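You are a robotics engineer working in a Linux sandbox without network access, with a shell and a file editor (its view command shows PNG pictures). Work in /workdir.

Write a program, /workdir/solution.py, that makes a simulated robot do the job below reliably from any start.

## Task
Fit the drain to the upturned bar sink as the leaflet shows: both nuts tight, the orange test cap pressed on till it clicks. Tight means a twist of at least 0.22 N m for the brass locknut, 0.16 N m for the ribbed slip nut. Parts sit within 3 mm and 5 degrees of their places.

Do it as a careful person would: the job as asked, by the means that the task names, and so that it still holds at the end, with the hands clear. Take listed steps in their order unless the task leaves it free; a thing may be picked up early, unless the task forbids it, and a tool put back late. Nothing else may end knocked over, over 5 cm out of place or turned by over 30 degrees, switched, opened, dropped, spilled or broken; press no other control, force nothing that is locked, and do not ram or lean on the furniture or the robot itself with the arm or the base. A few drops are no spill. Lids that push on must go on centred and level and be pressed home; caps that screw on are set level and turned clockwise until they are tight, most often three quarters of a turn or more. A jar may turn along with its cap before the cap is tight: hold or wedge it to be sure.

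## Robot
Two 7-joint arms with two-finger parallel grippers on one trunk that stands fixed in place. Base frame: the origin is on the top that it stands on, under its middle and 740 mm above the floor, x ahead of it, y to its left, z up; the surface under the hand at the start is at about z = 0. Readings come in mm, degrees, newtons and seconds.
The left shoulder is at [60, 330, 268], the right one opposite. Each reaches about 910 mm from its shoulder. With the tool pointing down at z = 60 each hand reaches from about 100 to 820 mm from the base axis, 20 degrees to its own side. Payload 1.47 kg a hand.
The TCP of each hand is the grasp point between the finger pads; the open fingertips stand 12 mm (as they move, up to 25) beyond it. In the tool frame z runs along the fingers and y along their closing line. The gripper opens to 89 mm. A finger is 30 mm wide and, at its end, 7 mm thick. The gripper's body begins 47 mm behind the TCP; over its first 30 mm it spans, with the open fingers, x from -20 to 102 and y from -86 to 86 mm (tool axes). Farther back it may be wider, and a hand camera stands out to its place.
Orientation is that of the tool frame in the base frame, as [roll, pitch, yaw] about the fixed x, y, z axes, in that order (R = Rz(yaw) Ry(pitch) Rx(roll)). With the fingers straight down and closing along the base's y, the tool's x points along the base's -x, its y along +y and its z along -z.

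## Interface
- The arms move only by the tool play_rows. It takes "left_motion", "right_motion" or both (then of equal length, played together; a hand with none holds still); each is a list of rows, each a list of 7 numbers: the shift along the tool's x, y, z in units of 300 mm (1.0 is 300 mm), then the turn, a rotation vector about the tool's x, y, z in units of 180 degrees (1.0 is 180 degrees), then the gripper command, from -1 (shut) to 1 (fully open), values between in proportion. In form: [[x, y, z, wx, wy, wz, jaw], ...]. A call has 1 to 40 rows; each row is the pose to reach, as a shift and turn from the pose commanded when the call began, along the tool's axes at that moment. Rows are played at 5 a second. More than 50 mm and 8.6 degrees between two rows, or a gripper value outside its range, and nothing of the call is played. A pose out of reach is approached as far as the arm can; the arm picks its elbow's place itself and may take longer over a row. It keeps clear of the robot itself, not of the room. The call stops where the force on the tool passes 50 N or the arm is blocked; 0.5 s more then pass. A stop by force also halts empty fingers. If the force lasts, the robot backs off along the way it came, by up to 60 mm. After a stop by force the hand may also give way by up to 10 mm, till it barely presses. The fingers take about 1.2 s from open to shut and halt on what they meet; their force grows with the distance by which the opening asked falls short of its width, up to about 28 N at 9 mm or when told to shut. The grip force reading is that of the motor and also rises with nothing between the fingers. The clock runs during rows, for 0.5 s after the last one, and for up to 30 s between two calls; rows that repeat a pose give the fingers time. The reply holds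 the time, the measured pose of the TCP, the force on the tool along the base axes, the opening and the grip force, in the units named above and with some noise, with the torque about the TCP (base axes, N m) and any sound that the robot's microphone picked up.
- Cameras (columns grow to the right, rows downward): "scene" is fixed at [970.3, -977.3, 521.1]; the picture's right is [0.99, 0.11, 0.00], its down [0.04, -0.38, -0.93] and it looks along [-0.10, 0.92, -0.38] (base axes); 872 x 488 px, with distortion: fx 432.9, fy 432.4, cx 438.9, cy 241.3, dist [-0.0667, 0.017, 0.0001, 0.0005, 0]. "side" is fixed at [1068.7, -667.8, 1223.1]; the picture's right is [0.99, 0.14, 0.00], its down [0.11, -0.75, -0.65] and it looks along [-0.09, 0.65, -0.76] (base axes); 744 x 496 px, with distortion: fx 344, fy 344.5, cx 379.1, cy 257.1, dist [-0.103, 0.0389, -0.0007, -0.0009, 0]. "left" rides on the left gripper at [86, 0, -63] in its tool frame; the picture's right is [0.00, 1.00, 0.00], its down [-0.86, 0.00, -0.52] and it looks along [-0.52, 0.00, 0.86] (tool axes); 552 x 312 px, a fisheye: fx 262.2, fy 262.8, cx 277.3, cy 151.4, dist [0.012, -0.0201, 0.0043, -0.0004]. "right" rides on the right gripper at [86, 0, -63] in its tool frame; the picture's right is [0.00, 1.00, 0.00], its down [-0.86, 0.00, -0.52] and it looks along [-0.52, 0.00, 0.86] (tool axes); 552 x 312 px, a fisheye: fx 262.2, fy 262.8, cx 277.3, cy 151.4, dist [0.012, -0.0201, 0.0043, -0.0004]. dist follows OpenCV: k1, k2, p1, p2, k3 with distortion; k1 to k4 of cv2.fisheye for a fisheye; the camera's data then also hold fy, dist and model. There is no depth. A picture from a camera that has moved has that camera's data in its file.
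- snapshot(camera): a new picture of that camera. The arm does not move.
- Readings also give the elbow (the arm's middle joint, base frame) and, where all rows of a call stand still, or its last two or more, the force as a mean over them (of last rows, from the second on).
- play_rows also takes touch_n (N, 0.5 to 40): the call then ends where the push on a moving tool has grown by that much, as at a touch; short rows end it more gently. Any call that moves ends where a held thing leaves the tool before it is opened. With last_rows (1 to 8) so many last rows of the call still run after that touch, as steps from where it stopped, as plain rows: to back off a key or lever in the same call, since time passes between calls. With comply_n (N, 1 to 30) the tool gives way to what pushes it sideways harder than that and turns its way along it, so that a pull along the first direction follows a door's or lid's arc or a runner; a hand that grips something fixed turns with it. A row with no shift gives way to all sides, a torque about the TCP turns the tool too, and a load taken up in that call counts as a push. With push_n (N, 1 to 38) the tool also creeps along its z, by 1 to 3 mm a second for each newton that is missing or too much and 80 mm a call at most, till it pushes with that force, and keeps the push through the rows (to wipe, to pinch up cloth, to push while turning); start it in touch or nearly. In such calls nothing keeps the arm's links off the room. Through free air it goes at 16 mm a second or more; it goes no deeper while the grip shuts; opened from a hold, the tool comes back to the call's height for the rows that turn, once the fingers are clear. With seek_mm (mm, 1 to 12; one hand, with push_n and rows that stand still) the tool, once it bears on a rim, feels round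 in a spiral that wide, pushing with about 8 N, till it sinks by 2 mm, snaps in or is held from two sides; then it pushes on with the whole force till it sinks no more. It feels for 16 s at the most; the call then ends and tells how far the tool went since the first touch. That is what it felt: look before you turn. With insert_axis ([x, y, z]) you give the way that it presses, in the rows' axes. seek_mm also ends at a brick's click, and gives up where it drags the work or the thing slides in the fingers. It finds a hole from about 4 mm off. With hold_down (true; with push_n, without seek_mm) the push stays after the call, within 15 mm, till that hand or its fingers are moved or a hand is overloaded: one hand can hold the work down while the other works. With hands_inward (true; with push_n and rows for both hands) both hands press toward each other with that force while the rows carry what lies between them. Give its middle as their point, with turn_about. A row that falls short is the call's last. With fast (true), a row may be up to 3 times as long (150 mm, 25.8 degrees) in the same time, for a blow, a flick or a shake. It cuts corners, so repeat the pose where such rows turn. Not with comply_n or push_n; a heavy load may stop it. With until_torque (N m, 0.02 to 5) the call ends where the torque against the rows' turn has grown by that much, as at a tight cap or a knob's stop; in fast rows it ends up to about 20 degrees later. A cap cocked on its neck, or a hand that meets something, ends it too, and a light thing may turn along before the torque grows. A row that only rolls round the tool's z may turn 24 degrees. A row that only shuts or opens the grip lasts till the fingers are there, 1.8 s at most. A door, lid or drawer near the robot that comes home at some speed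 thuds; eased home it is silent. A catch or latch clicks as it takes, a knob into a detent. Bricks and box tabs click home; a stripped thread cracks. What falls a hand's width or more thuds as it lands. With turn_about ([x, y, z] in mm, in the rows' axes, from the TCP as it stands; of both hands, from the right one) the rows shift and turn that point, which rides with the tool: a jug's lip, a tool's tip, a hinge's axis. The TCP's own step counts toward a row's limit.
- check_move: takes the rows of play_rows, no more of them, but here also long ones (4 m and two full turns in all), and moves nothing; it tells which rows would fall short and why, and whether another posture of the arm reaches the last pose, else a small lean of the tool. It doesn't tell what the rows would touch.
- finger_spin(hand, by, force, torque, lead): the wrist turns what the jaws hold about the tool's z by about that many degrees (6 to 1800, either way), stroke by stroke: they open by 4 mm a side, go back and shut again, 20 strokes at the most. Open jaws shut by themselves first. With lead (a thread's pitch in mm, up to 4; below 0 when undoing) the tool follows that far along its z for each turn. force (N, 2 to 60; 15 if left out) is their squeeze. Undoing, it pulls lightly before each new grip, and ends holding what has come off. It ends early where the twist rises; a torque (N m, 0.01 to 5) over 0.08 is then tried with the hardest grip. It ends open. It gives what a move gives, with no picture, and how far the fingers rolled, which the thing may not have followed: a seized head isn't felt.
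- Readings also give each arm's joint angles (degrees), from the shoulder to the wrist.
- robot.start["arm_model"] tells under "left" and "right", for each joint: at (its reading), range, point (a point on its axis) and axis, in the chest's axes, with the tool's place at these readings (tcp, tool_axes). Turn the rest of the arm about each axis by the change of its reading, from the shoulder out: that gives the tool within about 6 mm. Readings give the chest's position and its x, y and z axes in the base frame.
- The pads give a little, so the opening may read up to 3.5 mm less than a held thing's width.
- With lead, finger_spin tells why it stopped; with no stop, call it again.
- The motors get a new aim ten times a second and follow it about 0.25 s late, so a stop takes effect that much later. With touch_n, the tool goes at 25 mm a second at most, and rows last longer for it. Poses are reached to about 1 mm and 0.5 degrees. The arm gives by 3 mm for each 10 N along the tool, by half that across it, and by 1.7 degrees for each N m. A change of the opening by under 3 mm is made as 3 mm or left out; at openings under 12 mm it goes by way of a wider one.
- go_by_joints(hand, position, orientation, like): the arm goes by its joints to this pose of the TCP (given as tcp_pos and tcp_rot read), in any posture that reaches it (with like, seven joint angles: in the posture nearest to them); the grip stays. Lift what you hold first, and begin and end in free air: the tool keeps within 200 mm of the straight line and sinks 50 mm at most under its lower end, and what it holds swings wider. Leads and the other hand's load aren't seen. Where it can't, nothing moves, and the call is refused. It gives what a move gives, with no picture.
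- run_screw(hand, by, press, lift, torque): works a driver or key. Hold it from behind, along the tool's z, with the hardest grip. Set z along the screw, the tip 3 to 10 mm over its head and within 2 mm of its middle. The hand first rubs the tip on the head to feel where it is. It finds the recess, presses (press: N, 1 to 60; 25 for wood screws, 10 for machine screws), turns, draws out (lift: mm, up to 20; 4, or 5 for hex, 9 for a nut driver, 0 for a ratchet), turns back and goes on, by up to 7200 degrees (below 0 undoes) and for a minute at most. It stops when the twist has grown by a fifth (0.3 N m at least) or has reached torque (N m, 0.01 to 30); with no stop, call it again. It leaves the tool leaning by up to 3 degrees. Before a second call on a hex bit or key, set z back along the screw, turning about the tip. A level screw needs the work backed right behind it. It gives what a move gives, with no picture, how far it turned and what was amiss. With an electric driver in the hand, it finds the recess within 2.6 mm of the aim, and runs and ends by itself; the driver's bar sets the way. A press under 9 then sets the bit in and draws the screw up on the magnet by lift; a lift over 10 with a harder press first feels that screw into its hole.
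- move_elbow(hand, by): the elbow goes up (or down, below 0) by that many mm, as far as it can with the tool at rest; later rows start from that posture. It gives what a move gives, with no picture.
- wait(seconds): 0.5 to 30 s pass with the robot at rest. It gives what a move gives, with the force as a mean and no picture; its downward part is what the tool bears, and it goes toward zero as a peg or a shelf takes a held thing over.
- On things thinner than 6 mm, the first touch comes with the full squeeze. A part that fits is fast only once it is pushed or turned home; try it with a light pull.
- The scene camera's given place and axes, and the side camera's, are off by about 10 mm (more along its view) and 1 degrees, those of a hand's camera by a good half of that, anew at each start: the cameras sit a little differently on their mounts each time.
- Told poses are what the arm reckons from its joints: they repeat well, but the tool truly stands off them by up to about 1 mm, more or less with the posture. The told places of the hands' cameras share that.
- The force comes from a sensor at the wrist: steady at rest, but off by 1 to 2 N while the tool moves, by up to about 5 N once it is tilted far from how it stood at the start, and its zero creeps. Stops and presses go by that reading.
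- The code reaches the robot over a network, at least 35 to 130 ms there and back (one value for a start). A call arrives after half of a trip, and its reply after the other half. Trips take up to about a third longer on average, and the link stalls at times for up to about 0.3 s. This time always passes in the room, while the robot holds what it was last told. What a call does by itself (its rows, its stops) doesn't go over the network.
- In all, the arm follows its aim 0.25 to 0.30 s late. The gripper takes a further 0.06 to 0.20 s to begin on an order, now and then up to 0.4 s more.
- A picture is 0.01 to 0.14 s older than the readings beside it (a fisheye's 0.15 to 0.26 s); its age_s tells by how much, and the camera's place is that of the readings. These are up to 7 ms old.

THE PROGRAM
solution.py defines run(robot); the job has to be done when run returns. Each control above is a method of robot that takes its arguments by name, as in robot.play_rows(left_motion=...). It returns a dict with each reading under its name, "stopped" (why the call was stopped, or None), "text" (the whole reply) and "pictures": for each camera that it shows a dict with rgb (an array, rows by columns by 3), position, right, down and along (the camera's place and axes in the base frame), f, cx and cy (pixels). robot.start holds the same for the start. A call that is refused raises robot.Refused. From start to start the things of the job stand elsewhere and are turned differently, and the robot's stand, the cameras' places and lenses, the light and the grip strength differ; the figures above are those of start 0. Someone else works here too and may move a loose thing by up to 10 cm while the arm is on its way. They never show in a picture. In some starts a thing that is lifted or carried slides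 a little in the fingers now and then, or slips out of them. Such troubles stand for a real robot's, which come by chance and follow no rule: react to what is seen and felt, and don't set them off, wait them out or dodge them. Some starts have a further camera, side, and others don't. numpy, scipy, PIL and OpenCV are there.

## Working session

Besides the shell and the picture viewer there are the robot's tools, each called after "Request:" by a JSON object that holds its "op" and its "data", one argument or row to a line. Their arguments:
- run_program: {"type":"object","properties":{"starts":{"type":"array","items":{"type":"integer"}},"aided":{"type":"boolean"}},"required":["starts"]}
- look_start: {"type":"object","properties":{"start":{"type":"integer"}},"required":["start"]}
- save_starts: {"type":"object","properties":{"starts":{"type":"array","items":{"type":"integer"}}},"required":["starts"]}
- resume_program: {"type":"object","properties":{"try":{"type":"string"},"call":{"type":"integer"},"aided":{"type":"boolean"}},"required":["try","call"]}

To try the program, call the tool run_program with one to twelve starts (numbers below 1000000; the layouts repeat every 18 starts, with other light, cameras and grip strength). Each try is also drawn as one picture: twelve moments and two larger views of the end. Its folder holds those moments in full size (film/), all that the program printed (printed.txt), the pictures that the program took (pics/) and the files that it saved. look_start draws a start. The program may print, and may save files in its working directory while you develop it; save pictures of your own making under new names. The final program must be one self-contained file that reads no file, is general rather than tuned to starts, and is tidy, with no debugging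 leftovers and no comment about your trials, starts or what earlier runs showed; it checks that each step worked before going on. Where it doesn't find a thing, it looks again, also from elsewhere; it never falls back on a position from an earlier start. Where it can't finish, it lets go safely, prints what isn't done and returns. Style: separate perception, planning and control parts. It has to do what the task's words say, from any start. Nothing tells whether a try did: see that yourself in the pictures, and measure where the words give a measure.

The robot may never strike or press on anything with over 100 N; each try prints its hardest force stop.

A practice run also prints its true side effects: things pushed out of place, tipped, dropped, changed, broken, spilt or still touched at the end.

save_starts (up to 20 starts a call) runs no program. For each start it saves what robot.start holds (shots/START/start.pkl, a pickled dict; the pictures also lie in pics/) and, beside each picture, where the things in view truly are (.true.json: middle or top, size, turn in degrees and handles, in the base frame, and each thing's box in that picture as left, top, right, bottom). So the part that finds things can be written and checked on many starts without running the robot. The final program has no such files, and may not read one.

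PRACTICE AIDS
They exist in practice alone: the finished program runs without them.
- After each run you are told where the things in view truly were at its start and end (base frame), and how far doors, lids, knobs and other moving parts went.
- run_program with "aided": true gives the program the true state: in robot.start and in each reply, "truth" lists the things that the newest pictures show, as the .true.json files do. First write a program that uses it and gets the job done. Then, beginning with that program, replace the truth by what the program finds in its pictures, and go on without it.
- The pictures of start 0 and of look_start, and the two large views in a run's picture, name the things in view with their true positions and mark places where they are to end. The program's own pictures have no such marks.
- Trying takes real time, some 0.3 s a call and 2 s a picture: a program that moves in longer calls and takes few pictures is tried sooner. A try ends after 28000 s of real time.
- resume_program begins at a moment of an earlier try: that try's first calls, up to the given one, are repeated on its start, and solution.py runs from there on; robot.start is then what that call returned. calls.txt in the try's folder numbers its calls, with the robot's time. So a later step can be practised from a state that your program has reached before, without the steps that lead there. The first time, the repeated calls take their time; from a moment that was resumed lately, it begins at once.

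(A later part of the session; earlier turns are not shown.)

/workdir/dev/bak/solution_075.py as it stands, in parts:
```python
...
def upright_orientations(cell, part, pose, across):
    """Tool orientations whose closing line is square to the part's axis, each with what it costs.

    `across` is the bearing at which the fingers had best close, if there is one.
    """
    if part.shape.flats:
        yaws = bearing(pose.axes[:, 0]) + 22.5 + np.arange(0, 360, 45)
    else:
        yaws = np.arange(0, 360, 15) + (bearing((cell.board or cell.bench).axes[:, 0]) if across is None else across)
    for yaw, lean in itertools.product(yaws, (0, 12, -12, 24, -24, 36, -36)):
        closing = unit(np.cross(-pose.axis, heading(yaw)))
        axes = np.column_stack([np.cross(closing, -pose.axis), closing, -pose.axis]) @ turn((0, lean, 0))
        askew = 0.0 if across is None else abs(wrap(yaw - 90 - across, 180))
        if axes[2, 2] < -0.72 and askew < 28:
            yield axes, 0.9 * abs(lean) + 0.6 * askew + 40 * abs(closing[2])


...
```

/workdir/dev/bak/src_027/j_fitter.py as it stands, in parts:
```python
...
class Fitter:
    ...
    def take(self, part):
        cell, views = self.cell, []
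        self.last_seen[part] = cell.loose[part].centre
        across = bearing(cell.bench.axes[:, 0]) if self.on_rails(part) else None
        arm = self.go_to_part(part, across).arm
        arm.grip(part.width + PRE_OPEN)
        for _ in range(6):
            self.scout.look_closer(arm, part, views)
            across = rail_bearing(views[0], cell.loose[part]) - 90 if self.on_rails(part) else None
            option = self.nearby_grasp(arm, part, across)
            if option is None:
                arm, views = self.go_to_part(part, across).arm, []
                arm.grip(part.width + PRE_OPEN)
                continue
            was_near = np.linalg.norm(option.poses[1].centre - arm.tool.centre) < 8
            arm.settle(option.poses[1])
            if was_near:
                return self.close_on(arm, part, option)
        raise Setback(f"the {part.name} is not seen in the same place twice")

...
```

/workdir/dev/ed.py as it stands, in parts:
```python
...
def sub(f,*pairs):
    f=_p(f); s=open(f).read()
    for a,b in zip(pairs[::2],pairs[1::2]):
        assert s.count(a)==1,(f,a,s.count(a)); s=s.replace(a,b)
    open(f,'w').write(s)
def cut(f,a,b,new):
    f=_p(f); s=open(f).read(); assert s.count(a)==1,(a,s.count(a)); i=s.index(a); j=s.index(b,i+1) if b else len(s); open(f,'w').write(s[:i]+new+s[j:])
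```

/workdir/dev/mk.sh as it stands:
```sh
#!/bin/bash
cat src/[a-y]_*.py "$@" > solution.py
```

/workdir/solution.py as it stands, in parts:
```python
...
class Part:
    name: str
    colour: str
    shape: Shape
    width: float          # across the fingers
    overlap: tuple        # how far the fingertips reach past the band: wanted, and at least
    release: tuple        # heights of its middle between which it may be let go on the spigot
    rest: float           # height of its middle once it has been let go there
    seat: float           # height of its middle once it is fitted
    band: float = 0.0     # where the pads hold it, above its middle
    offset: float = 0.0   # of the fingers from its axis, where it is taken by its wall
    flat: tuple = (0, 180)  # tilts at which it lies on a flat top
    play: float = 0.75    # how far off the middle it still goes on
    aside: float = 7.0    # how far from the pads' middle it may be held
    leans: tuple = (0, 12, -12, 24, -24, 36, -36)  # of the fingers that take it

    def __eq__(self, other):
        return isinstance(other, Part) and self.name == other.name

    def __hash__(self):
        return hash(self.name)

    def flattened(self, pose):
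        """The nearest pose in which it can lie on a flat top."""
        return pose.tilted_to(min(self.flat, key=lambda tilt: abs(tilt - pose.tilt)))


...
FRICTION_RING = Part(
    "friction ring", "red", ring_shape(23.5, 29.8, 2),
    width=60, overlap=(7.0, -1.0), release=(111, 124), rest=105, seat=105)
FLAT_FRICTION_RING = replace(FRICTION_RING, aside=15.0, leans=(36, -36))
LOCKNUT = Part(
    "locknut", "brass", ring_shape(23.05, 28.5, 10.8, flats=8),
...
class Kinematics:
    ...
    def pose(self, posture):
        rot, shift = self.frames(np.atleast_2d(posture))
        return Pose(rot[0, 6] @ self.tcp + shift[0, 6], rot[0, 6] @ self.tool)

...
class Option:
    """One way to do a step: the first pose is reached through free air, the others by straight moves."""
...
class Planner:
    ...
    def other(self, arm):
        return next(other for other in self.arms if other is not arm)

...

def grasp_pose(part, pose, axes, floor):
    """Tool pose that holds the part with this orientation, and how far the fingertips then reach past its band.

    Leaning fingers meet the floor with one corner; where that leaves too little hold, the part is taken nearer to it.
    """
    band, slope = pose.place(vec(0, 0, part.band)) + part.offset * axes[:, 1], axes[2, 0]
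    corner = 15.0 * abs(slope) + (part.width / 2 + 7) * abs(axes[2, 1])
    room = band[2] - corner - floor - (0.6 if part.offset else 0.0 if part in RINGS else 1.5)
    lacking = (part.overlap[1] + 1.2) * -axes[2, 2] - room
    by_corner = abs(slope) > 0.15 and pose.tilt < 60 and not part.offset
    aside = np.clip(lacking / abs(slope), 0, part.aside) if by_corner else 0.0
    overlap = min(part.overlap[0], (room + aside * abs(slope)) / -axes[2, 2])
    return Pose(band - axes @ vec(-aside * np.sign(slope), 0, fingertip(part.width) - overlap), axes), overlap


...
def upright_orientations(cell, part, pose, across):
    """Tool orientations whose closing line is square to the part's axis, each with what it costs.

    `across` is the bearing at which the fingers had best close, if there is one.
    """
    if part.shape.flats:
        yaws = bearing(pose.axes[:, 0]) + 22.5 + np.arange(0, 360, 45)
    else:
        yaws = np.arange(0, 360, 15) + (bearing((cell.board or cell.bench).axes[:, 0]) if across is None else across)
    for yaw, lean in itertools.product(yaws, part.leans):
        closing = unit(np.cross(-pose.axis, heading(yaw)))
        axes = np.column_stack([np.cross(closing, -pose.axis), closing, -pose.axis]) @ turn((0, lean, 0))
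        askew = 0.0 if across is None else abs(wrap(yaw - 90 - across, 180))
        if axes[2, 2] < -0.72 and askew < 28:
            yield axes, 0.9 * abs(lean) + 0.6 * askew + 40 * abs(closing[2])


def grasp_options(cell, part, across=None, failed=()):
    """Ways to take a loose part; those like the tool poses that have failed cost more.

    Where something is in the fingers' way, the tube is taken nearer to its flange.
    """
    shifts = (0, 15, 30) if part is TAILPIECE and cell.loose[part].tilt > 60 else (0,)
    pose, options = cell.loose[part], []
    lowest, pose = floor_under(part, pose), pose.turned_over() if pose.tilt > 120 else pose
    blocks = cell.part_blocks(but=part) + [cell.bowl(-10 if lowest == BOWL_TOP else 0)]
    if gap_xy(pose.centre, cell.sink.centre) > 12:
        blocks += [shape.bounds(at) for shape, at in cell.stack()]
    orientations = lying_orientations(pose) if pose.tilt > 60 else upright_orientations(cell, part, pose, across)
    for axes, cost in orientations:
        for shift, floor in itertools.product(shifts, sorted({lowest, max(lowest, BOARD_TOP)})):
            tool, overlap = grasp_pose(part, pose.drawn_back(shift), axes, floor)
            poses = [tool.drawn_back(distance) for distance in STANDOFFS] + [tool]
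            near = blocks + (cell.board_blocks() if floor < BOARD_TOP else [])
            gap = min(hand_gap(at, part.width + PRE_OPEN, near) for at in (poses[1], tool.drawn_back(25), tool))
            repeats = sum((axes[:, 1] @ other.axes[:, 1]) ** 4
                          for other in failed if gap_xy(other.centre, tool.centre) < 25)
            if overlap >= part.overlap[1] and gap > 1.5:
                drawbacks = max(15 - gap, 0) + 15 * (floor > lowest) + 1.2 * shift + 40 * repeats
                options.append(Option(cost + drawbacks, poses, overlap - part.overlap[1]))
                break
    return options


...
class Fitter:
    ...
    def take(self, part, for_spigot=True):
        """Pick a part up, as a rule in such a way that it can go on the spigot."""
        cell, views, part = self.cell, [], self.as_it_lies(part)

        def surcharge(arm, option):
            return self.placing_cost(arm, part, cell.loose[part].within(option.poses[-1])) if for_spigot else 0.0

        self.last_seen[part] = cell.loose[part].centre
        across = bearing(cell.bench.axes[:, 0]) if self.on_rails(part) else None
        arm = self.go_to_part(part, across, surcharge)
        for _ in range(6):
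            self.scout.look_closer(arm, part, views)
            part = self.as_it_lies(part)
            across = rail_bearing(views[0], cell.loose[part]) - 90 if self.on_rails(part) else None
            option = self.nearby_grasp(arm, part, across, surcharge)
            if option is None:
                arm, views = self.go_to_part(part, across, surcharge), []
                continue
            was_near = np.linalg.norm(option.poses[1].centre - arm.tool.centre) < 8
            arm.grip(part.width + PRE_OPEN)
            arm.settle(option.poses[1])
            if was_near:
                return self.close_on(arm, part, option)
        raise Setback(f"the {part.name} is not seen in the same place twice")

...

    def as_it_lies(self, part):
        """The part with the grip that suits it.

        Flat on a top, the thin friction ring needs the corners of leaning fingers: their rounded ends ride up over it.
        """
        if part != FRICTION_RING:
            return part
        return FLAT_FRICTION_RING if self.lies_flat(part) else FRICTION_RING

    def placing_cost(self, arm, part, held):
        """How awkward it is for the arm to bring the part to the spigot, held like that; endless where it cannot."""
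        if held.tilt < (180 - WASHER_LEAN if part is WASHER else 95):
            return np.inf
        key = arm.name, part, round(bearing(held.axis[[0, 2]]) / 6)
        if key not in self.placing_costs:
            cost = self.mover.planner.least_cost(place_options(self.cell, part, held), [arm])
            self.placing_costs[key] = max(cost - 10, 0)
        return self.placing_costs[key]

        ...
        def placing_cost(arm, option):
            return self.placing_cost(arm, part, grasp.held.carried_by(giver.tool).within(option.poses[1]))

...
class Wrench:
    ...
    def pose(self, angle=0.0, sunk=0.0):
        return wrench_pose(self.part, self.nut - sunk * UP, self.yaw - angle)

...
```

```bash
cd /workdir && sed -n 300,313p src/b_parts.py; sed -n 1,30p src/f_grasp.py; cat dev/ed.py; cat dev/rehearse2.py; cat dev/trace.py
```

```text
    width=50, overlap=(5.5, -1.0), release=(150, 200), rest=149, seat=140)
CAP = Part(
    "test cap", "orange",
    Shape([(16.5, -9.7), (19.75, -9.7), (19.75, 8.3), (18, 10.3), (0, 10.3), (0, 7.5), (16.5, 7.5)]),
    width=39, overlap=(6.0, -2.0), release=(210, 217), rest=213, seat=212)
PARTS = [GASKET, FRICTION_RING, LOCKNUT, WASHER, TAILPIECE, SLIP_NUT, CAP]
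THREADS = {LOCKNUT: Thread(twist=0.42, enough=0.28, lean=0, overlap=3.0, strokes=(270, 180, 90), pace=18),
           SLIP_NUT: Thread(twist=0.34, enough=0.215, lean=-38, overlap=8.0, strokes=(120, 90, 60), pace=6)}
RINGS, CUPS = PARTS[:3], PARTS[5:]  # a cup is open at one end, and has to be the right way up

RAIL_TOP, BOARD_TOP = 21.0, 9.0
LEVELS = (0.0, BOARD_TOP, RAIL_TOP, BOWL_TOP)
BOARD_HALF, PEGS, PEG_HALF = vec(85, 95, BOARD_TOP), (vec(-40, -48, 0), vec(40, 48, 0)), vec(15, 15, 29)
BOARD = Sheet([BOARD_HALF * (x, y, 1) for x, y in ((1, -1), (1, 1), (-1, 1), (-1, -1))], 10)


PRE_OPEN, PINCH_OPENING = 15.0, 40.0
TAMPS = ((44.0, 117.0), (50.0, 0.0))  # openings, and how low the spigot lets the fingertips go with each
STANDOFFS = (115.0, 50.0)
PALM = 47.0
STROKE_RESERVE = 30.0
DRAG, HANDOVER_GAP = 40.0, 70.0
WASHER_LEAN = 17.0  # with more, the fingers meet the spigot before the washer's collar is in it
SLANTS = ((50, 0), (58, 2), (42, 4), (68, 6), (80, 12), (90, 16), (100, 22), (115, 44), (130, 48))  # angle, cost
CAMERA_PLACE, CAMERA_AXIS = vec(86, 0, -63), unit(vec(-0.52, 0, 0.86))


def leaning(yaw, lean):
    """Tool orientation with the camera on the side `yaw`, and the fingers tipped towards that side by `lean`."""
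    return pointing_down(yaw) @ turn((0, lean, 0))


def view_options(target, distance, yaw, lean, freedom=30):
    """Tool poses from which the hand's camera has the target in the middle, as near to the given view as may be."""
    options = []
    for turned, tipped, nearer in itertools.product(range(-freedom, freedom + 1, 15), (0, -12, 12, -24, 24), (0, 0.12)):
        axes = leaning(yaw + turned, lean + tipped)
        tool = Pose(target - axes @ (CAMERA_PLACE + distance * (1 - nearer) * CAMERA_AXIS), axes)
        options.append(Option(0.3 * abs(turned) + 0.5 * abs(tipped) + 60 * nearer, [tool]))
    return options


def floor_under(part, pose):
    """Height that the fingertips may go down to beside a part; astride the rings' rails that is their board."""
def _p(f): return '/workdir/'+(f if '/' in f else 'src/'+f+'.py')
def sub(f,*pairs):
    f=_p(f); s=open(f).read()
    for a,b in zip(pairs[::2],pairs[1::2]):
        assert s.count(a)==1,(f,a,s.count(a)); s=s.replace(a,b)
    open(f,'w').write(s)
def cut(f,a,b,new):
    f=_p(f); s=open(f).read(); assert s.count(a)==1,(a,s.count(a)); i=s.index(a); j=s.index(b,i+1) if b else len(s); open(f,'w').write(s[:i]+new+s[j:])

NORMAL_RUN=Job.run

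# ---- practice only: let go of each part somewhere on its way, to rehearse the recovery
ONLY=globals().get('ONLY') or PARTS
def where(job,part):
    t=SPY.T.get(NAMES[part]); c=vec(*t['centre']); l=job.cell.sink.local(c)
    return '%s t%s wall%.0f'%(c.astype(int),t['tilt'],np.abs(l[:2]).max()-BOWL_HALF)
def rehearse(job,part):
    f,cell,m=job.fitter,job.cell,job.mover; rng=np.random.default_rng(int(abs(cell.sink.centre[0])*1000)+SPY.calls)
    def get():
        f.check_grip()
        if job.scout.sink_lost: job.scout.find_sink_again()
        if not (f.grasp or part in cell.loose or part in cell.fitted): job.scout.search(part,f.last_seen.get(part))
        if part not in cell.fitted: job.fetch(part)
    job.done[:]=PARTS[:PARTS.index(part)]; job.persist(get,job.start_afresh); g=f.grasp; arm=g.arm
    plan=next(m.planner.plans(place_options(cell,part,g.held),[arm])); m.make_room(plan)
    route=evenly_spaced([arm.posture]+list(m.planner.route(arm,plan.posture)),21); k=rng.integers(1,21)
    for q in route[k%4 or 4:k+1:4]: arm.go_by_joints(q)
    at=arm.tool.centre; arm.grip(g.part.width+12); arm.rest(3.0); arm.grip(0.0); m.look(arm); n=SPY.calls; p0=SPY.n
    SPY.r.snapshot; r=SPY.r.snapshot(camera='scene'); SPY.T.update({t['name']:t for t in r.get('truth',[]) or []})
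    first=where(job,part); log('DROPPED',part.name,at,first); said=[]
    G['print']=lambda *a:(log('>>',*a),said.append(str(a[0])[9:].replace(part.name,'P')[:44]))
    try: job.persist(get,job.start_afresh); res='on spigot' if part in cell.fitted else 'OK tilt %s/%.0f'%(SPY.T[NAMES[part]]['tilt'],f.grasp.held.carried_by(f.grasp.arm.tool).tilt)
    except job.MISHAPS as e: res='FAIL '+str(e)[:40]+' now '+where(job,part)
    _print(part.name[-7:],'p%d'%p0,'k%d z%.0f ->'%(k,at[2]),first,res,sorted(set(said[1:])) if 'FAIL' in res else len(said)-1)
    G['print']=lambda *a:log('>>',*a)
    if f.grasp: f.set_down(lay_down_options(cell,f.grasp.part,f.grasp.held,f.grasp.origin))
def run_(job):
    job.MOST_SETBACKS=5; G['print']=lambda *a:log('>>',*a)
    job.persist(job.scout.survey); job.persist(job.mover.unhook,job.scout.survey); job.persist(job.scout.calibrate_left,job.scout.survey)
    for part in ONLY:
        try: rehearse(job,part)
        except job.MISHAPS as e: _print('rehearsal broke',part.name,e); job.clear_hands()

def run2(job):
    c=SPY.T['upturned bar sink']['centre']
    if (round(c[0]),round(c[1])) in ((490,89),(493,123)): return NORMAL_RUN(job)
    job.MOST_SETBACKS=6; say=print
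    job.persist(job.scout.survey); job.persist(job.mover.unhook,job.scout.survey); job.persist(job.scout.calibrate_left,job.scout.survey)
    job.persist(lambda: job.fit_up_to(GASKET),job.start_afresh)
    for _ in range(2):
        try: rehearse(job,FRICTION_RING)
        except job.MISHAPS as e: _print('rehearsal broke',e); job.clear_hands()
    G['print']=say; job.MOST_SETBACKS=10
    try:
        job.persist(lambda: job.fit_up_to(FRICTION_RING),job.start_afresh)
        f=job.fitter
        def invert():
            f.check_grip(); job.locate(LOCKNUT)
            if not f.grasp: job.fetch(LOCKNUT)
            f.grasp.held=f.grasp.held.turned_over(); f.hand_over()
        job.persist(invert); _print('inverted')
        job.persist(lambda: job.fit_up_to(LOCKNUT),job.start_afresh)
    except job.MISHAPS as e: _print('STOP',e)
    job.clear_hands()
Job.run=run2


# ---- development tracing (not part of the final file)
import pickle,time,builtins,traceback,sys
np.set_printoptions(precision=1,suppress=True,linewidth=250)
NAMES={GASKET:'rubber gasket',FRICTION_RING:'friction ring',LOCKNUT:'brass locknut',WASHER:'tailpiece washer',TAILPIECE:'flanged tailpiece',SLIP_NUT:'ribbed slip nut',CAP:'test cap'}
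CALLS=open('calls.pkl','wb'); LOG=open('log.txt','w',buffering=1); _print=print
class Spy:
    def __init__(s,robot): s.r=robot; s.Refused=robot.Refused; s.start=robot.start; s.last=dict(robot.start); s.n=0; s.calls=0; s.T={t['name']:t for t in robot.start.get('truth',[])}; s.job=None
    def __getattr__(s,name):
        def f(**k):
            s.calls+=1
            try: r=getattr(s.r,name)(**k)
            except s.Refused as e: log('   REFUSED',name,str(e)[:30],k.get('hand'),np.round(s.last.get(k.get('hand','left')+'_joint angles')),np.round(k.get('like',0))); raise
            s.last.update(r); s.T.update({t['name']:t for t in r.get('truth',[]) or []})
            pickle.dump((s.calls,name,k,{a:b for a,b in r.items() if a not in('pictures','truth')}),CALLS); CALLS.flush()
            if name=='snapshot':
                s.n+=1; cam=k['camera']; a=getattr(s.job.mover,cam,None); tag='/'.join(x.name for x in traceback.extract_stack()[-6:-3])
                pickle.dump({'pic':r['pictures'][cam],'tag':tag[-28:],'mount':a and a.mount,'state':dump_state(s.job),'read':{a:b for a,b in s.last.items() if a!='pictures'}},open(f'p_{s.n:03d}_{cam}.pkl','wb'))
            else:
                ex=[l[:150] for l in r['text'].split('\n') if not l.startswith(('left_','right_','chest','time','taken')) and 'joints allow' not in l and 'so far' not in l and 'as much as was asked' not in l and 'amount asked' not in l]
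                j=s.job
                if j and j.cell.unhooked and (k.get('hand')=='left' or 'left_motion' in k):
                    g=j.mover.left.kin.clearance(np.array([r['left_joint angles']],float),[j.cell.rail()])[0]
                    if g<14: log('rodgap %.0f'%g,name,np.round(r['left_joint angles']))
                if r.get('stopped') and 'touch_n' not in k and 'until_torque' not in k: log('   stopped',name,r['stopped'])
                if ex:
                    log('   text',name,ex)
                    if any('leant' in e or 'struck' in e for e in ex): _print('CONTACT',s.calls,ex)
            return r
        return f
def dump_state(j):
    c=j.cell; P=lambda p:p and (p.centre,p.axes); g=j.fitter.grasp
    return dict(bench=P(c.bench),leaflet=P(c.leaflet),sink=P(c.sink),board=P(c.board),loose={PARTS.index(k):P(v) for k,v in c.loose.items()},fitted={PARTS.index(k):P(v) for k,v in c.fitted.items()},grasp=g and (PARTS.index(g.part),P(g.held)))
def log(*a): _print('#%d p%d %.0fs'%(SPY.calls,SPY.n,SPY.last.get('time',0)),*a,file=LOG)
def print(*a):
    log('>>',*a)
    if not str(a[0]).startswith('Fitted'): _print('#%d'%SPY.calls,*a)
def show(x):
    if isinstance(x,Pose): return '%s t%.1f y%.0f'%(x.centre,x.tilt,bearing(x.axes[:,0]))
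    if isinstance(x,Sighting): return '%s s=%.2f'%(show(x.pose),x.score)
    if isinstance(x,Plan): return '%s c%.0f/%.0f q%s %s'%(x.arm.name,x.cost,x.option.cost,x.posture.round().astype(int),show(x.option.poses[-1]))
    if isinstance(x,Option): return 'opt c%.0f %s'%(x.cost,show(x.poses[-1]))
    if isinstance(x,(Part,Arm)): return x.name
    if isinstance(x,(tuple,list)): return '('+', '.join(show(y) for y in x[:3])+')'
    if isinstance(x,(float,np.floating)): return '%.2f'%x
    if isinstance(x,(View,Cell)): return ''
    return str(x)
def true(part,r=None):
    t=SPY.T.get(NAMES.get(part,part)); return '| err %s t%s y%s'%(r.pose.centre-vec(*t['centre'])-(70*UP if 'sink' in t['name'] else 0),t['tilt'],t['yaw']) if t else ''
def hook(owner,name,after=None):
    f=owner[name] if isinstance(owner,dict) else getattr(owner,name)
    def g(*a,**k):
        t=time.process_time(); r=f(*a,**k); t=time.process_time()-t
        log(name,after(r,*a) if after else show(r),'[%.0fs]'%t if t>3 else ''); return r
    owner.__setitem__(name,g) if isinstance(owner,dict) else setattr(owner,name,g)
def st(a): return '%s %s F%s w%.1f'%(a.name,a.tool.centre,a.force,a.opening)
G=globals()
for n in ('find_sink','find_leaflet','find_bench','calibrate','rail_bearing','find_board','leaflet_shift'): hook(G,n)
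hook(G,'sight_stack',lambda r,*a:show(r)+true('upturned bar sink',r))
hook(G,'sight_again',lambda r,p,*a:p.name+' '+show(r)+true(p,r)); hook(G,'sight_on_stack',lambda r,p,*a:p.name+' '+show(r)+true(p,r))
hook(G,'sight_held',lambda r,p,v,h:'%s from %s ax%.1f to %s ax%.1f'%(p.name,h.centre,57*h.axis[0],show(Sighting(r.pose.within(v.tool),r.score)),57*r.pose.within(v.tool).axis[0])+(' | err %s t%s'%(r.pose.within(v.tool).centre-v.tool.local(vec(*SPY.T[NAMES[p]]['centre'])),SPY.T[NAMES[p]]['tilt']) if NAMES[p] in SPY.T else ''))
hook(Mover,'pinch_leaflet',lambda r,m,s:st(m.right)); hook(Mover,'slide_leaflet',lambda r,m,s:st(m.right)); hook(Mover,'start'); hook(Mover,'park',lambda r,m,a,*k:'%s %s'%(r,a.name)); hook(Fitter,'nearby_grasp')
hook(G,'sight_on_sink',lambda r,p,*a:show(sorted(r,key=lambda s:-s.score))); hook(Scout,'note_loose',lambda r,s,*a:' '.join('%s%s%.0f'%(p.name[-4:],q.centre.round().astype(int),q.tilt) for p,q in s.cell.loose.items()))
hook(Scout,'look_closer',lambda r,s,a,p,v:show(s.cell.loose[p]))
hook(Arm,'feel',lambda r,a,g,*k:'%s %s short %.1f'%(r,st(a),np.linalg.norm(g.centre-a.tool.centre)))
hook(Wrench,'grip',lambda r,w:st(w.arm)+' idle %.2f'%w.idle)
hook(Wrench,'advance',lambda r,w,a:'%.0f turned %.0f z%.1f tw %.2f F%s'%(a,w.turned,w.nut[2],w.arm.twist_about(w.nut)-w.idle,w.arm.force))
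hook(Fitter,'press_cap'); hook(Fitter,'drag_out'); hook(Fitter,'shove'); hook(Fitter,"hand_over"); hook(Fitter,"feel_for_thread"); hook(Wrench,'pull',lambda r,w,h:'%s z%.1f'%(r,w.nut[2])); hook(Fitter,'screw_down'); hook(Fitter,'tamp'); hook(Fitter,'lower'); hook(Wrench,'twist'); hook(Wrench,'tighten')
hook(Scout,'is_still_seated'); hook(Wrench,'twist_released'); hook(Scout,'examine')
_swing=Planner.elbow_swing
def swing(pl,arm,poses):
    r=_swing(pl,arm,poses)
    if len(r): log('swing',len(r),arm.posture.round(),'->',r[-1].round(),'gap',pl.gaps_along(arm,np.array([arm.posture,r[-1]]),[arm.tool,*poses],[pl.cell.rail()]))
    return r
Planner.elbow_swing=swing
def run(robot):
    global SPY
    SPY=Spy(robot); job=SPY.job=Job(SPY); t=time.time()
    try: job.run()
    finally: _print('done %d/7, %d pictures, cpu %.0fs, wall %.0fs'%(len(job.done),SPY.n,time.process_time(),time.time()-t))
```

```bash
cd /workdir && cat src/k_job.py && ls runs 2>/dev/null | tail -15; ls
```

```text
# ----------------------------------------------------------------------------------------------------------------------
# The job: the steps in their order, each checked and tried again where it did not work
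# ----------------------------------------------------------------------------------------------------------------------

class Job:
    """The steps in the leaflet's order; a step that does not work out is tried again from what is then seen."""
    MOST_SETBACKS = 14
    MISHAPS = (Setback, ValueError, LookupError)  # the last two arise where a picture gives nothing to work with

    def __init__(self, robot):
        self.cell = Cell()
        self.mover = Mover(robot, self.cell)
        self.scout = Scout(self.mover)
        self.fitter = Fitter(self.mover, self.scout)
        self.done = []
        self.stack_in_doubt = False
        self.snaps_before_cap = 0

    def run(self):
        try:
            self.persist(self.scout.survey)
            self.persist(self.mover.unhook, self.scout.survey)
            self.persist(self.scout.calibrate_left, self.scout.survey)
            for part in PARTS:
                self.persist(lambda: self.fit_up_to(part), self.start_afresh)
        except self.MISHAPS as setback:
            print(f"Stopped: {setback}. Not done: {', '.join(part.name for part in PARTS if part not in self.done)}.")
        self.clear_hands()

    def persist(self, step, start_afresh=None):
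        """Try a step until it works out, afresh after every third setback."""
        stale = False
        for attempt in itertools.count():
            try:
                for arm in self.mover.arms if attempt else ():
                    self.mover.withdraw(arm)
                if stale and start_afresh:
                    start_afresh()
                stale = False
                return step()
            except self.MISHAPS as setback:
                if attempt == self.MOST_SETBACKS:
                    raise
                stale = stale or attempt % 3 == 2
                print(f"Setback: {setback}.")

    @property
    def due(self):
        return PARTS[len(self.done)]

    def start_afresh(self):
        """Empty the hands, put the arms away and forget where the part that is due and the sink were seen."""
        self.clear_hands()
        self.cell.loose.pop(self.due, None)
        self.scout.sink_lost = True

    def fit_up_to(self, part):
        """Fit the part. After a setback, see first that the one before it is still in its place, or fit that again."""
        self.fitter.check_grip()
        if self.scout.sink_lost:
            self.scout.find_sink_again()
        if self.stack_in_doubt and self.done:
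            self.locate(self.due)
            if not self.cell.is_on_stack(self.due) and not self.scout.is_still_seated(self.done[-1]):
                self.done.pop()
        self.stack_in_doubt = True
        while part not in self.done:
            self.fit(self.due)
            print(f"Fitted: {self.due.name}.")
            self.done.append(self.due)
        self.stack_in_doubt = False

    def locate(self, part):
        if not (self.fitter.grasp or part in self.cell.loose or part in self.cell.fitted):
            self.scout.search(part, self.fitter.last_seen.get(part))

    def pick_up(self, part):
        """Take the part, if possible so that it can go on the spigot; draw it out first where it is hemmed in."""
        with suppress(NoWay):
            return self.fitter.take(part)
        self.scout.examine(part)
        for for_spigot in (True, False):
            with suppress(NoWay):
                return self.fitter.take(part, for_spigot)
        self.fitter.drag_out(part)
        return self.fitter.take(part, for_spigot=False)

    def fetch(self, part):
        fitter = self.fitter
        if fitter.grasp is None:
            self.pick_up(part)
        if not fitter.can_place() and part is not TAILPIECE and fitter.grasp.held.tilt < 130:
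            fitter.hand_over()
        if not fitter.can_place():
            fitter.lay_ready()
            fitter.take(part)

    def fit(self, part):
        cell, fitter = self.cell, self.fitter
        if fitter.grasp and fitter.grasp.part != part:
            fitter.put_back()
        self.locate(part)
        if part not in cell.fitted:
            self.fetch(part)
            self.snaps_before_cap = fitter.snaps()
            fitter.place()
        if part in RINGS and cell.lies_on_top(part):
            fitter.shove(part)
        if part in RINGS and not cell.rests_well(part) and not cell.lies_on_top(part):
            fitter.tamp(part)
        if not cell.rests_well(part):
            if part not in RINGS:
                cell.loose[part] = cell.fitted.pop(part)
            raise Setback(f"the {part.name} is hung up")
        if part in THREADS and not fitter.screw_down(part):
            raise Setback(f"the {part.name} is not tight on its seat")
        if part is CAP and not fitter.press_cap(self.snaps_before_cap):
            raise Setback("the cap did not snap on")

    def clear_hands(self):
        try:
            if self.fitter.grasp:
                self.fitter.put_back()
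            for arm in self.mover.arms:
                self.mover.withdraw(arm)
                if self.cell.unhooked:
                    self.mover.park(arm)
        except self.MISHAPS as setback:
            print(f"The hands could not be put away: {setback}.")


def run(robot):
    Job(robot).run()
082_start200
083_start200
084_start196
086_start108
086_start109
086_start110
086_start111
086_start112
086_start113
086_start114
086_start116
086_start118
086_start125
086_start196
086_start200
dev
log.txt
pics
runs
shots
solution.py
src
start0
```

```bash
cd /workdir && sed -n 1,110p src/e_plan.py
```

```text
class Setback(Exception):
    """A step did not work out; it may be tried again."""


class NoWay(Setback):
    """No safe way was found to make a move, and it was not made."""


def leaflet_face(leaflet):
    """Frame at the middle of the leaflet's top edge: y along that edge, z down the slope."""
    down = unit(vec(LEAFLET_FRONT - LEAFLET_BACK, 0, -LEAFLET_HEIGHT))
    return Pose(vec(LEAFLET_BACK, 0, LEAFLET_HEIGHT), frame_on(down)).carried_by(leaflet)


@dataclass
class Cell:
    """What has been seen of the workplace."""
    bench: Pose = None    # front left corner of the top; x points out at the front
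    leaflet: Pose = None  # middle of its footprint; x points the way it faces
    sink: Pose = None     # middle of the spigot's top
    board: Pose = None    # middle of the footprint of the board with the two pegs
    loose: dict = field(default_factory=dict)
    fitted: dict = field(default_factory=dict)
    let_go: set = field(default_factory=set)  # parts that have left a hand, and so may lie any way up
    unhooked: bool = False
    rail_passed: bool = False

    def stack(self):
        """The spigot and what is on it, as (shape, pose), lowest first."""
        return [(SPIGOT, self.sink)] + [(part.shape, pose) for part, pose in self.fitted.items()]

    def stack_top(self):
        return max(pose.centre[2] + shape.high for shape, pose in self.stack())

    def centre_on_stack(self, part, height):
        yaw = bearing(self.fitted.get(part, self.sink).axes[:, 0])
        self.fitted[part] = Pose(at_height(self.sink.centre, height), turn(UP, yaw))

    def is_on_stack(self, part):
        return part in self.fitted or (part in self.loose and gap_xy(self.loose[part].centre, self.sink.centre) < 30)

    def rests_well(self, part):
        """Whether the part lies level round the spigot, no higher than it does when let go there."""
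        pose = self.fitted[part]
        is_low = part.seat - 4.5 < pose.centre[2] < part.rest + 2.8
        return is_low and pose.tilt < 6 and gap_xy(pose.centre, self.sink.centre) < 3

    def lies_on_top(self, part):
        """Whether a ring has not got round the spigot but lies on its top."""
        pose = self.fitted[part]
        high_side = pose.centre[2] + part.shape.radius * np.hypot(*pose.axis[:2])
        return high_side > SPIGOT_TOP and gap_xy(pose.centre, self.sink.centre) > 3

    def is_seated(self, part):
        return self.rests_well(part) and self.fitted[part].centre[2] < part.seat + 2.8

    def rail(self, rise=0.0):
        """The rod that stands out from the stud behind the bench; with `rise`, also the air above it."""
        return Block(self.bench.place(vec(-700, -330, 458 + rise / 2)), vec(0, 190, rise / 2), self.bench.axes, 10.0)

    def room_blocks(self):
        blocks = [Block.capsule((-30, 0, 80), (-175, 0, 700), 32)]
        if self.bench is not None:
            stud = Block(self.bench.place(vec(-690, 342, 500)), vec(50, 490, 1000), self.bench.axes)
            lamp = Block(self.bench.place(vec(-1085, -328, 400)), vec(90, 120, 400), self.bench.axes)
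            blocks += [self.rail(300.0 * self.rail_passed), stud, lamp]
        return blocks

    def leaflet_blocks(self):
        if self.leaflet is None:
            return [Block(vec(200, 15, 0), vec(100, 285, LEAFLET_HEIGHT + 5))]
        face, length = leaflet_face(self.leaflet), np.hypot(LEAFLET_FRONT - LEAFLET_BACK, LEAFLET_HEIGHT)
        return [Block(face.place(vec(0, 0, length / 2)), vec(3, LEAFLET_HALF, length / 2), face.axes),
                Block(face.centre, vec(0, LEAFLET_HALF, 0), face.axes, 15.0),
                Block(self.leaflet.place(vec(-35, 0, 50)), vec(60, LEAFLET_HALF, 50), self.leaflet.axes)]

    def bowl(self, margin=0.0):
        half = vec(BOWL_HALF - 20, BOWL_HALF - 20, BOWL_TOP - 20)
        return Block(at_height(self.sink.centre, 0), half, self.sink.axes, 20.0 + margin)

    def screens(self):
        """The big things that hide the bench top."""
        return [self.rim(10), self.bowl(), *self.leaflet_blocks()]

    def solid_blocks(self, leaflet=True):
        """What the arms keep off at all times. The hand works close to bench and bowl, so these are drawn small."""
        work = [] if self.sink is None else [Block(vec(0, 0, -20), vec(2000, 2000, 10)), self.bowl(-10)]
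        return self.room_blocks() + work + (self.leaflet_blocks() if leaflet else [])

    def part_blocks(self, but=None):
        pegs = [] if self.board is None else [Block(self.board.place(peg), PEG_HALF, cylinder=True) for peg in PEGS]
        return pegs + [part.shape.bounds(pose) for part, pose in self.loose.items() if part != but]

    def board_blocks(self):
        return [] if self.board is None else [Block(self.board.centre, BOARD_HALF, self.board.axes)]

    def beyond_board(self, point):
        """The level step from the nearest point of the board to this one."""
        if self.board is None:
            return np.zeros(3)
        local = self.board.local(at_height(point, 0))
        return self.board.axes @ (local - np.clip(local, -BOARD_HALF, BOARD_HALF))

    def tops(self):
        """The bench and the board on it, which loose parts lie on."""
        return [Block(vec(0, 0, -50), vec(2000, 2000, 50)), *self.board_blocks()]

    def rim(self, height):
```

```bash
cd /workdir && python - <<'E'
import sys; sys.path.insert(0,'dev')
from ed import *
sub('b_parts',
'''    aside: float = 7.0    # how far from the pads' middle it may be held
    leans: tuple = (0, 12, -12, 24, -24, 36, -36)  # of the fingers that take it

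    def __eq__(self, other):
        return isinstance(other, Part) and self.name == other.name

    def __hash__(self):
        return hash(self.name)
''','',
'FLAT_FRICTION_RING = replace(FRICTION_RING, aside=15.0, leans=(36, -36))\n','')
sub('f_grasp',
'''def grasp_pose(part, pose, axes, floor):''',
'''def takes_with_corners(part, pose, axes):
    """Whether the fingers lean so far that the friction ring lies between their corners."""
    return part is FRICTION_RING and abs(axes[:, 0] @ pose.axis) > 0.5


def grasp_pose(part, pose, axes, floor):''',
'''    aside = np.clip(lacking / abs(slope), 0, part.aside) if by_corner else 0.0
''','''    most_aside = 15.0 if takes_with_corners(part, pose, axes) else 7.0
    aside = np.clip(lacking / abs(slope), 0, most_aside) if by_corner else 0.0
''',
'itertools.product(yaws, part.leans)','itertools.product(yaws, (0, 12, -12, 24, -24, 36, -36))',
'''    Where something is in the fingers' way, the tube is taken nearer to its flange.
    """''','''    Where something is in the fingers' way, the tube is taken nearer to its flange. A shallow hold of the thin
    friction ring is the last resort, unless it is with the corners: the fingers' rounded ends ride up over it.
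    """''',
'    pose, options = cell.loose[part], []\n    lowest, pose','    pose, options, last_resorts = cell.loose[part], [], []\n    lowest, pose',
'''                options.append(Option(cost + drawbacks, poses, overlap - part.overlap[1]))
                break
    return options
''','''                is_sure = part is not FRICTION_RING or overlap > 3.5 or takes_with_corners(part, pose, axes)
                (options if is_sure else last_resorts).append(Option(cost + drawbacks, poses, overlap - part.overlap[1]))
                break
    return options or last_resorts
''')
sub('j_fitter',
'cell, views, part = self.cell, [], self.as_it_lies(part)','cell, views = self.cell, []',
'            part = self.as_it_lies(part)\n','')
cut('j_fitter','    def as_it_lies(self, part):','    def placing_cost(self, arm, part, held):','')
E
dev/mk.sh && awk 'length>120{print FILENAME": "FNR": "length}' solution.py; grep -n "lies_flat" src/*; for s in 108 114 109 110 111 112 113 116 118 125; do echo == $s; grep -n "DROPPED\|>> Setback\|stopped" runs/086_start$s/log.txt | cut -c1-170; done
```

```text
solution.py: 1578: 121
src/j_fitter.py:50:    def lies_flat(self, part):
src/j_fitter.py:93:        if part in (GASKET, FRICTION_RING) and self.lies_flat(part):
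== 108
60:#158 p19 214s DROPPED friction ring [ 562.2 -221.4  145.2] [ 557 -223   10] t0 wall152
61:#158 p19 214s >> Setback: the friction ring is not in the hand.
74:#178 p22 244s    stopped play_rows stopped in row 1 (right hand): the held thing left the tool; the commanded pose is now the measured one
75:#178 p22 244s    text play_rows ['stopped in row 1 (right hand): the held thing left the tool; the commanded pose is now the measured one']
76:#180 p22 247s >> Setback: the fingers did not close on the friction ring.
86:#205 p24 281s >> Setback: the fingers did not close on the friction ring.
116:#271 p32 374s >> Setback: the fingers did not close on the friction ring.
128:#304 p36 419s DROPPED friction ring [475.2 -76.8 210.3] [477 -75 185] t1 wall-12
129:#304 p36 419s >> Setback: the friction ring is not in the hand.
155:#357 p43 492s    stopped go_by_joints stopped (right hand): the held thing left the tool; the commanded pose is now the measured one
156:#357 p43 492s    text go_by_joints ['stopped (right hand): the held thing left the tool; the commanded pose is now the measured one']
157:#357 p43 492s >> Setback: the right arm was stopped: stopped (right hand): the held thing left the tool; the commanded pose is now the measured one.
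158:#358 p43 493s >> Setback: the friction ring is not in the hand.
174:#388 p47 538s    stopped play_rows stopped in row 1 (right hand): the held thing left the tool; the commanded pose is now the measured one
175:#388 p47 538s    text play_rows ['stopped in row 1 (right hand): the held thing left the tool; the commanded pose is now the measured one']
176:#390 p47 541s >> Setback: the fingers did not close on the friction ring.
197:#433 p53 604s    stopped play_rows stopped in row 1 (right hand): the held thing left the tool; the commanded pose is now the measured one
198:#433 p53 604s    text play_rows ['stopped in row 1 (right hand): the held thing left the tool; the commanded pose is now the measured one']
199:#435 p53 607s >> Setback: the fingers did not close on the friction ring.
212:#467 p56 646s >> Setback: a finger met something beside the friction ring.
225:#500 p59 689s    stopped play_rows stopped in row 3 (right hand): the held thing left the tool; the commanded pose is now the measured one
226:#500 p59 689s    text play_rows ['stopped in row 3 (right hand): the held thing left the tool; the commanded pose is now the measured one']
227:#500 p59 689s >> Setback: the right arm was stopped: stopped in row 3 (right hand): the held thing left the tool; the commanded pose is now the measured one.
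253:#561 p66 772s    stopped play_rows stopped in row 1 (right hand): the force on the tool passed its limit at 50 N (the readings are from after the stop); the commanded
254:#561 p66 772s    text play_rows ['stopped in row 1 (right hand): the force on the tool passed its limit at 50 N (the readings are from after the stop); the commanded 
255:#563 p66 775s >> Setback: the fingers did not close on the friction ring.
308:#693 p80 993s >> Setback: the locknut did not take the thread.
== 114
60:#162 p19 214s DROPPED friction ring [ 543.5 -173.4  161. ] [ 545 -152    8] t13 wall73
61:#162 p19 214s >> Setback: the friction ring is not in the hand.
73:#178 p22 240s    stopped play_rows stopped in row 1 (right hand): the held thing left the tool; the commanded pose is now the measured one
74:#178 p22 240s    text play_rows ['stopped in row 1 (right hand): the held thing left the tool; the commanded pose is now the measured one']
75:#180 p22 243s >> Setback: the fingers did not close on the friction ring.
95:#226 p27 306s    stopped play_rows stopped in row 3 (right hand): the held thing left the tool; the commanded pose is now the measured one
96:#226 p27 306s    text play_rows ['stopped in row 3 (right hand): the held thing left the tool; the commanded pose is now the measured one']
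97:#226 p27 306s >> Setback: the right arm was stopped: stopped in row 3 (right hand): the held thing left the tool; the commanded pose is now the measured one.
98:#229 p27 309s >> Setback: the friction ring is not in the hand.
110:#251 p30 341s    stopped play_rows stopped in row 1 (right hand): the held thing left the tool; the commanded pose is now the measured one
111:#251 p30 341s    text play_rows ['stopped in row 1 (right hand): the held thing left the tool; the commanded pose is now the measured one']
112:#253 p30 344s >> Setback: the fingers did not close on the friction ring.
131:#298 p35 407s    stopped play_rows stopped in row 1 (right hand): the held thing left the tool; the commanded pose is now the measured one
132:#298 p35 407s    text play_rows ['stopped in row 1 (right hand): the held thing left the tool; the commanded pose is now the measured one']
133:#300 p35 410s >> Setback: the fingers did not close on the friction ring.
142:#321 p37 438s >> Setback: the fingers did not close on the friction ring.
156:#341 p40 466s    stopped play_rows stopped in row 1 (right hand): the held thing left the tool; the commanded pose is now the measured one
157:#341 p40 466s    text play_rows ['stopped in row 1 (right hand): the held thing left the tool; the commanded pose is now the measured one']
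158:#343 p40 469s >> Setback: the fingers did not close on the friction ring.
175:#382 p45 523s    stopped play_rows stopped in row 1 (right hand): the force on the tool passed its limit at 50 N (the readings are from after the stop); the commanded
176:#382 p45 523s    text play_rows ['stopped in row 1 (right hand): the force on the tool passed its limit at 50 N (the readings are from after the stop); the commanded 
187:#408 p47 559s >> Setback: the fingers did not close on the friction ring.
200:#439 p50 602s >> Setback: the fingers did not close on the friction ring.
213:#475 p53 648s >> Setback: the fingers did not close on the friction ring.
246:#553 p63 752s >> Setback: the locknut is no longer where it was.
290:#653 p74 924s >> Setback: the locknut did not take the thread.
== 109
59:#156 p18 210s >> Setback: the rubber gasket is hung up.
78:#210 p23 284s DROPPED friction ring [519.8 -80.1 207.4] [ 537 -153    1] t180 wall51
79:#210 p23 284s >> Setback: the friction ring is not in the hand.
110:#278 p31 383s    stopped play_rows stopped in row 1 (right hand): the held thing left the tool; the commanded pose is now the measured one
111:#278 p31 383s    text play_rows ['stopped in row 1 (right hand): the held thing left the tool; the commanded pose is now the measured one']
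112:#280 p31 386s >> Setback: the fingers did not close on the friction ring.
125:#309 p34 423s >> Setback: a finger met something beside the friction ring.
137:#340 p38 465s DROPPED friction ring [ 520.6 -143.6  191.9] [ 517 -147    2] t178 wall41
138:#340 p38 465s >> Setback: the friction ring is not in the hand.
203:#489 p55 697s >> Setback: the locknut did not take the thread.
== 110
== 111
60:#160 p19 216s DROPPED friction ring [537.7 -67.6 207.8] [539 -68 101] t0 wall-28
61:#160 p19 216s >> Setback: the friction ring is not in the hand.
96:#239 p29 325s DROPPED friction ring [ 575.9 -103.7  270.6] [ 612 -174    1] t180 wall88
97:#239 p29 325s >> Setback: the friction ring is not in the hand.
110:#262 p32 358s    stopped play_rows stopped in row 1 (right hand): the held thing left the tool; the commanded pose is now the measured one
111:#262 p32 358s    text play_rows ['stopped in row 1 (right hand): the held thing left the tool; the commanded pose is now the measured one']
112:#264 p32 362s >> Setback: the fingers did not close on the friction ring.
137:#318 p38 437s    stopped play_rows stopped in row 1 (right hand): the held thing left the tool; the commanded pose is now the measured one
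138:#318 p38 437s    text play_rows ['stopped in row 1 (right hand): the held thing left the tool; the commanded pose is now the measured one']
139:#320 p38 440s >> Setback: the fingers did not close on the friction ring.
152:#347 p41 478s >> Setback: the fingers did not close on the friction ring.
165:#362 p44 499s    stopped play_rows stopped in row 1 (right hand): the held thing left the tool; the commanded pose is now the measured one
166:#362 p44 499s    text play_rows ['stopped in row 1 (right hand): the held thing left the tool; the commanded pose is now the measured one']
167:#364 p44 503s >> Setback: the fingers did not close on the friction ring.
228:#512 p61 738s >> Setback: the locknut did not take the thread.
== 112
55:#134 p19 173s DROPPED friction ring [390.5  44.9 216.2] [388  43 124] t50 wall-87
56:#134 p19 173s >> Setback: the friction ring is not in the hand.
89:#203 p29 266s DROPPED friction ring [303.9 -44.9 207.5] [252  -1   3] t3 wall23
90:#203 p29 266s >> Setback: the friction ring is not in the hand.
157:#359 p46 521s >> Setback: the locknut did not take the thread.
== 113
60:#170 p19 236s DROPPED friction ring [536.7 -70.6 208.9] [537 -71 195] t1 wall-29
61:#170 p19 236s >> Setback: the friction ring is not in the hand.
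87:#237 p27 327s DROPPED friction ring [ 510.4 -186.   132.4] [ 501 -170    1] t180 wall76
88:#237 p27 327s >> Setback: the friction ring is not in the hand.
100:#261 p30 359s >> Setback: a finger met something beside the friction ring.
109:#283 p32 386s >> Setback: a finger met something beside the friction ring.
126:#323 p37 441s >> Setback: a finger met something beside the friction ring.
188:#464 p53 674s >> Setback: the locknut did not take the thread.
== 116
70:#183 p21 252s DROPPED friction ring [ 538.1 -117.7  176.9] [580 -71   3] t177 wall6
71:#183 p21 252s >> Setback: the friction ring is not in the hand.
95:#238 p27 331s >> Setback: the fingers did not close on the friction ring.
99:#245 p28 339s >> Setback: the friction ring is no longer where it was.
108:#260 p30 363s >> Setback: the fingers did not close on the friction ring.
130:#309 p38 432s DROPPED friction ring [597.4 -23.1 200.7] [642 -44   1] t0 wall60
131:#309 p38 432s >> Setback: the friction ring is not in the hand.
155:#356 p44 497s    stopped play_rows stopped in row 3 (right hand): the held thing left the tool; the commanded pose is now the measured one
156:#356 p44 497s    text play_rows ['stopped in row 3 (right hand): the held thing left the tool; the commanded pose is now the measured one']
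157:#356 p44 497s >> Setback: the right arm was stopped: stopped in row 3 (right hand): the held thing left the tool; the commanded pose is now the measured one.
158:#359 p44 500s >> Setback: the friction ring is not in the hand.
174:#394 p48 548s >> Setback: the fingers did not close on the friction ring.
195:#441 p54 612s >> Setback: a finger met something beside the friction ring.
209:#476 p58 660s    stopped go_by_joints stopped (right hand): the held thing left the tool; the commanded pose is now the measured one
210:#476 p58 660s    text go_by_joints ['stopped (right hand): the held thing left the tool; the commanded pose is now the measured one']
211:#476 p58 660s >> Setback: the right arm was stopped: stopped (right hand): the held thing left the tool; the commanded pose is now the measured one.
212:#477 p58 660s >> Setback: the friction ring is not in the hand.
246:#549 p68 756s >> Setback: the locknut is no longer where it was.
278:#633 p76 903s >> Setback: the locknut did not take the thread.
== 118
59:#157 p19 218s DROPPED friction ring [535.9 -82.8 203.7] [ 543 -132    1] t180 wall58
60:#157 p19 218s >> Setback: the friction ring is not in the hand.
84:#201 p25 284s >> Setback: the fingers did not close on the friction ring.
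93:#227 p27 321s >> Setback: the fingers did not close on the friction ring.
102:#246 p29 347s >> Setback: a finger met something beside the friction ring.
121:#287 p34 407s    stopped play_rows stopped in row 1 (right hand): the held thing left the tool; the commanded pose is now the measured one
122:#287 p34 407s    text play_rows ['stopped in row 1 (right hand): the held thing left the tool; the commanded pose is now the measured one']
123:#289 p34 410s >> Setback: the fingers did not close on the friction ring.
132:#303 p36 431s    stopped play_rows stopped in row 1 (right hand): the held thing left the tool; the commanded pose is now the measured one
133:#303 p36 431s    text play_rows ['stopped in row 1 (right hand): the held thing left the tool; the commanded pose is now the measured one']
134:#305 p36 434s >> Setback: the fingers did not close on the friction ring.
143:#324 p38 461s    stopped play_rows stopped in row 1 (right hand): the held thing left the tool; the commanded pose is now the measured one
144:#324 p38 461s    text play_rows ['stopped in row 1 (right hand): the held thing left the tool; the commanded pose is now the measured one']
145:#326 p38 464s >> Setback: the fingers did not close on the friction ring.
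165:#367 p44 522s >> Setback: the friction ring is no longer where it was.
176:#388 p47 552s >> Setback: the friction ring is no longer where it was.
195:#420 p52 597s >> Setback: a finger met something beside the friction ring.
216:#461 p58 654s >> Setback: a finger met something beside the friction ring.
229:#490 p61 692s    stopped play_rows stopped in row 1 (right hand): the held thing left the tool; the commanded pose is now the measured one
230:#490 p61 692s    text play_rows ['stopped in row 1 (right hand): the held thing left the tool; the commanded pose is now the measured one']
231:#492 p61 696s >> Setback: the fingers did not close on the friction ring.
244:#522 p64 734s    stopped play_rows stopped in row 1 (right hand): the held thing left the tool; the commanded pose is now the measured one
245:#522 p64 734s    text play_rows ['stopped in row 1 (right hand): the held thing left the tool; the commanded pose is now the measured one']
246:#524 p64 738s >> Setback: the fingers did not close on the friction ring.
267:#566 p70 797s    stopped play_rows stopped in row 1 (right hand): the held thing left the tool; the commanded pose is now the measured one
268:#566 p70 797s    text play_rows ['stopped in row 1 (right hand): the held thing left the tool; the commanded pose is now the measured one']
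269:#568 p70 801s >> Setback: the fingers did not close on the friction ring.
282:#599 p73 843s    stopped play_rows stopped in row 1 (right hand): the held thing left the tool; the commanded pose is now the measured one
283:#599 p73 843s    text play_rows ['stopped in row 1 (right hand): the held thing left the tool; the commanded pose is now the measured one']
284:#601 p73 846s >> Setback: the fingers did not close on the friction ring.
303:#642 p78 898s    stopped play_rows stopped in row 1 (right hand): the held thing left the tool; the commanded pose is now the measured one
304:#642 p78 898s    text play_rows ['stopped in row 1 (right hand): the held thing left the tool; the commanded pose is now the measured one']
305:#644 p78 901s >> Setback: the fingers did not close on the friction ring.
382:#820 p98 1180s >> Setback: the locknut did not take the thread.
== 125
55:#126 p19 172s DROPPED friction ring [414.1 -31.4 210.1] [416 -34 101] t0 wall-48
56:#126 p19 172s >> Setback: the friction ring is not in the hand.
92:#210 p29 295s DROPPED friction ring [ 314.2 -107.4  147.8] [315 -97   7] t168 wall67
93:#210 p29 295s >> Setback: the friction ring is not in the hand.
105:#228 p32 324s >> Setback: the fingers did not close on the friction ring.
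171:#415 p49 629s >> Setback: the locknut did not take the thread.
173:#420 p49 639s    stopped go_by_joints stopped (left hand): the held thing left the tool; the commanded pose is now the measured one
174:#420 p49 639s    text go_by_joints ['heard: thud', 'stopped (left hand): the held thing left the tool; the commanded pose is now the measured one']
175:#420 p49 639s >> Setback: the right arm was stopped: stopped (left hand): the held thing left the tool; the commanded pose is now the measured one.
176:#420 p49 639s >> Setback: the locknut is not in the hand.
199:#471 p55 722s    stopped play_rows stopped in row 4 (left hand): the held thing left the tool; the commanded pose is now the measured one
200:#471 p55 722s    text play_rows ['stopped in row 4 (left hand): the held thing left the tool; the commanded pose is now the measured one']
201:#471 p55 722s >> Setback: the left arm was stopped: stopped in row 4 (left hand): the held thing left the tool; the commanded pose is now the measured one.
202:#474 p55 725s >> Setback: the locknut is not in the hand.
```

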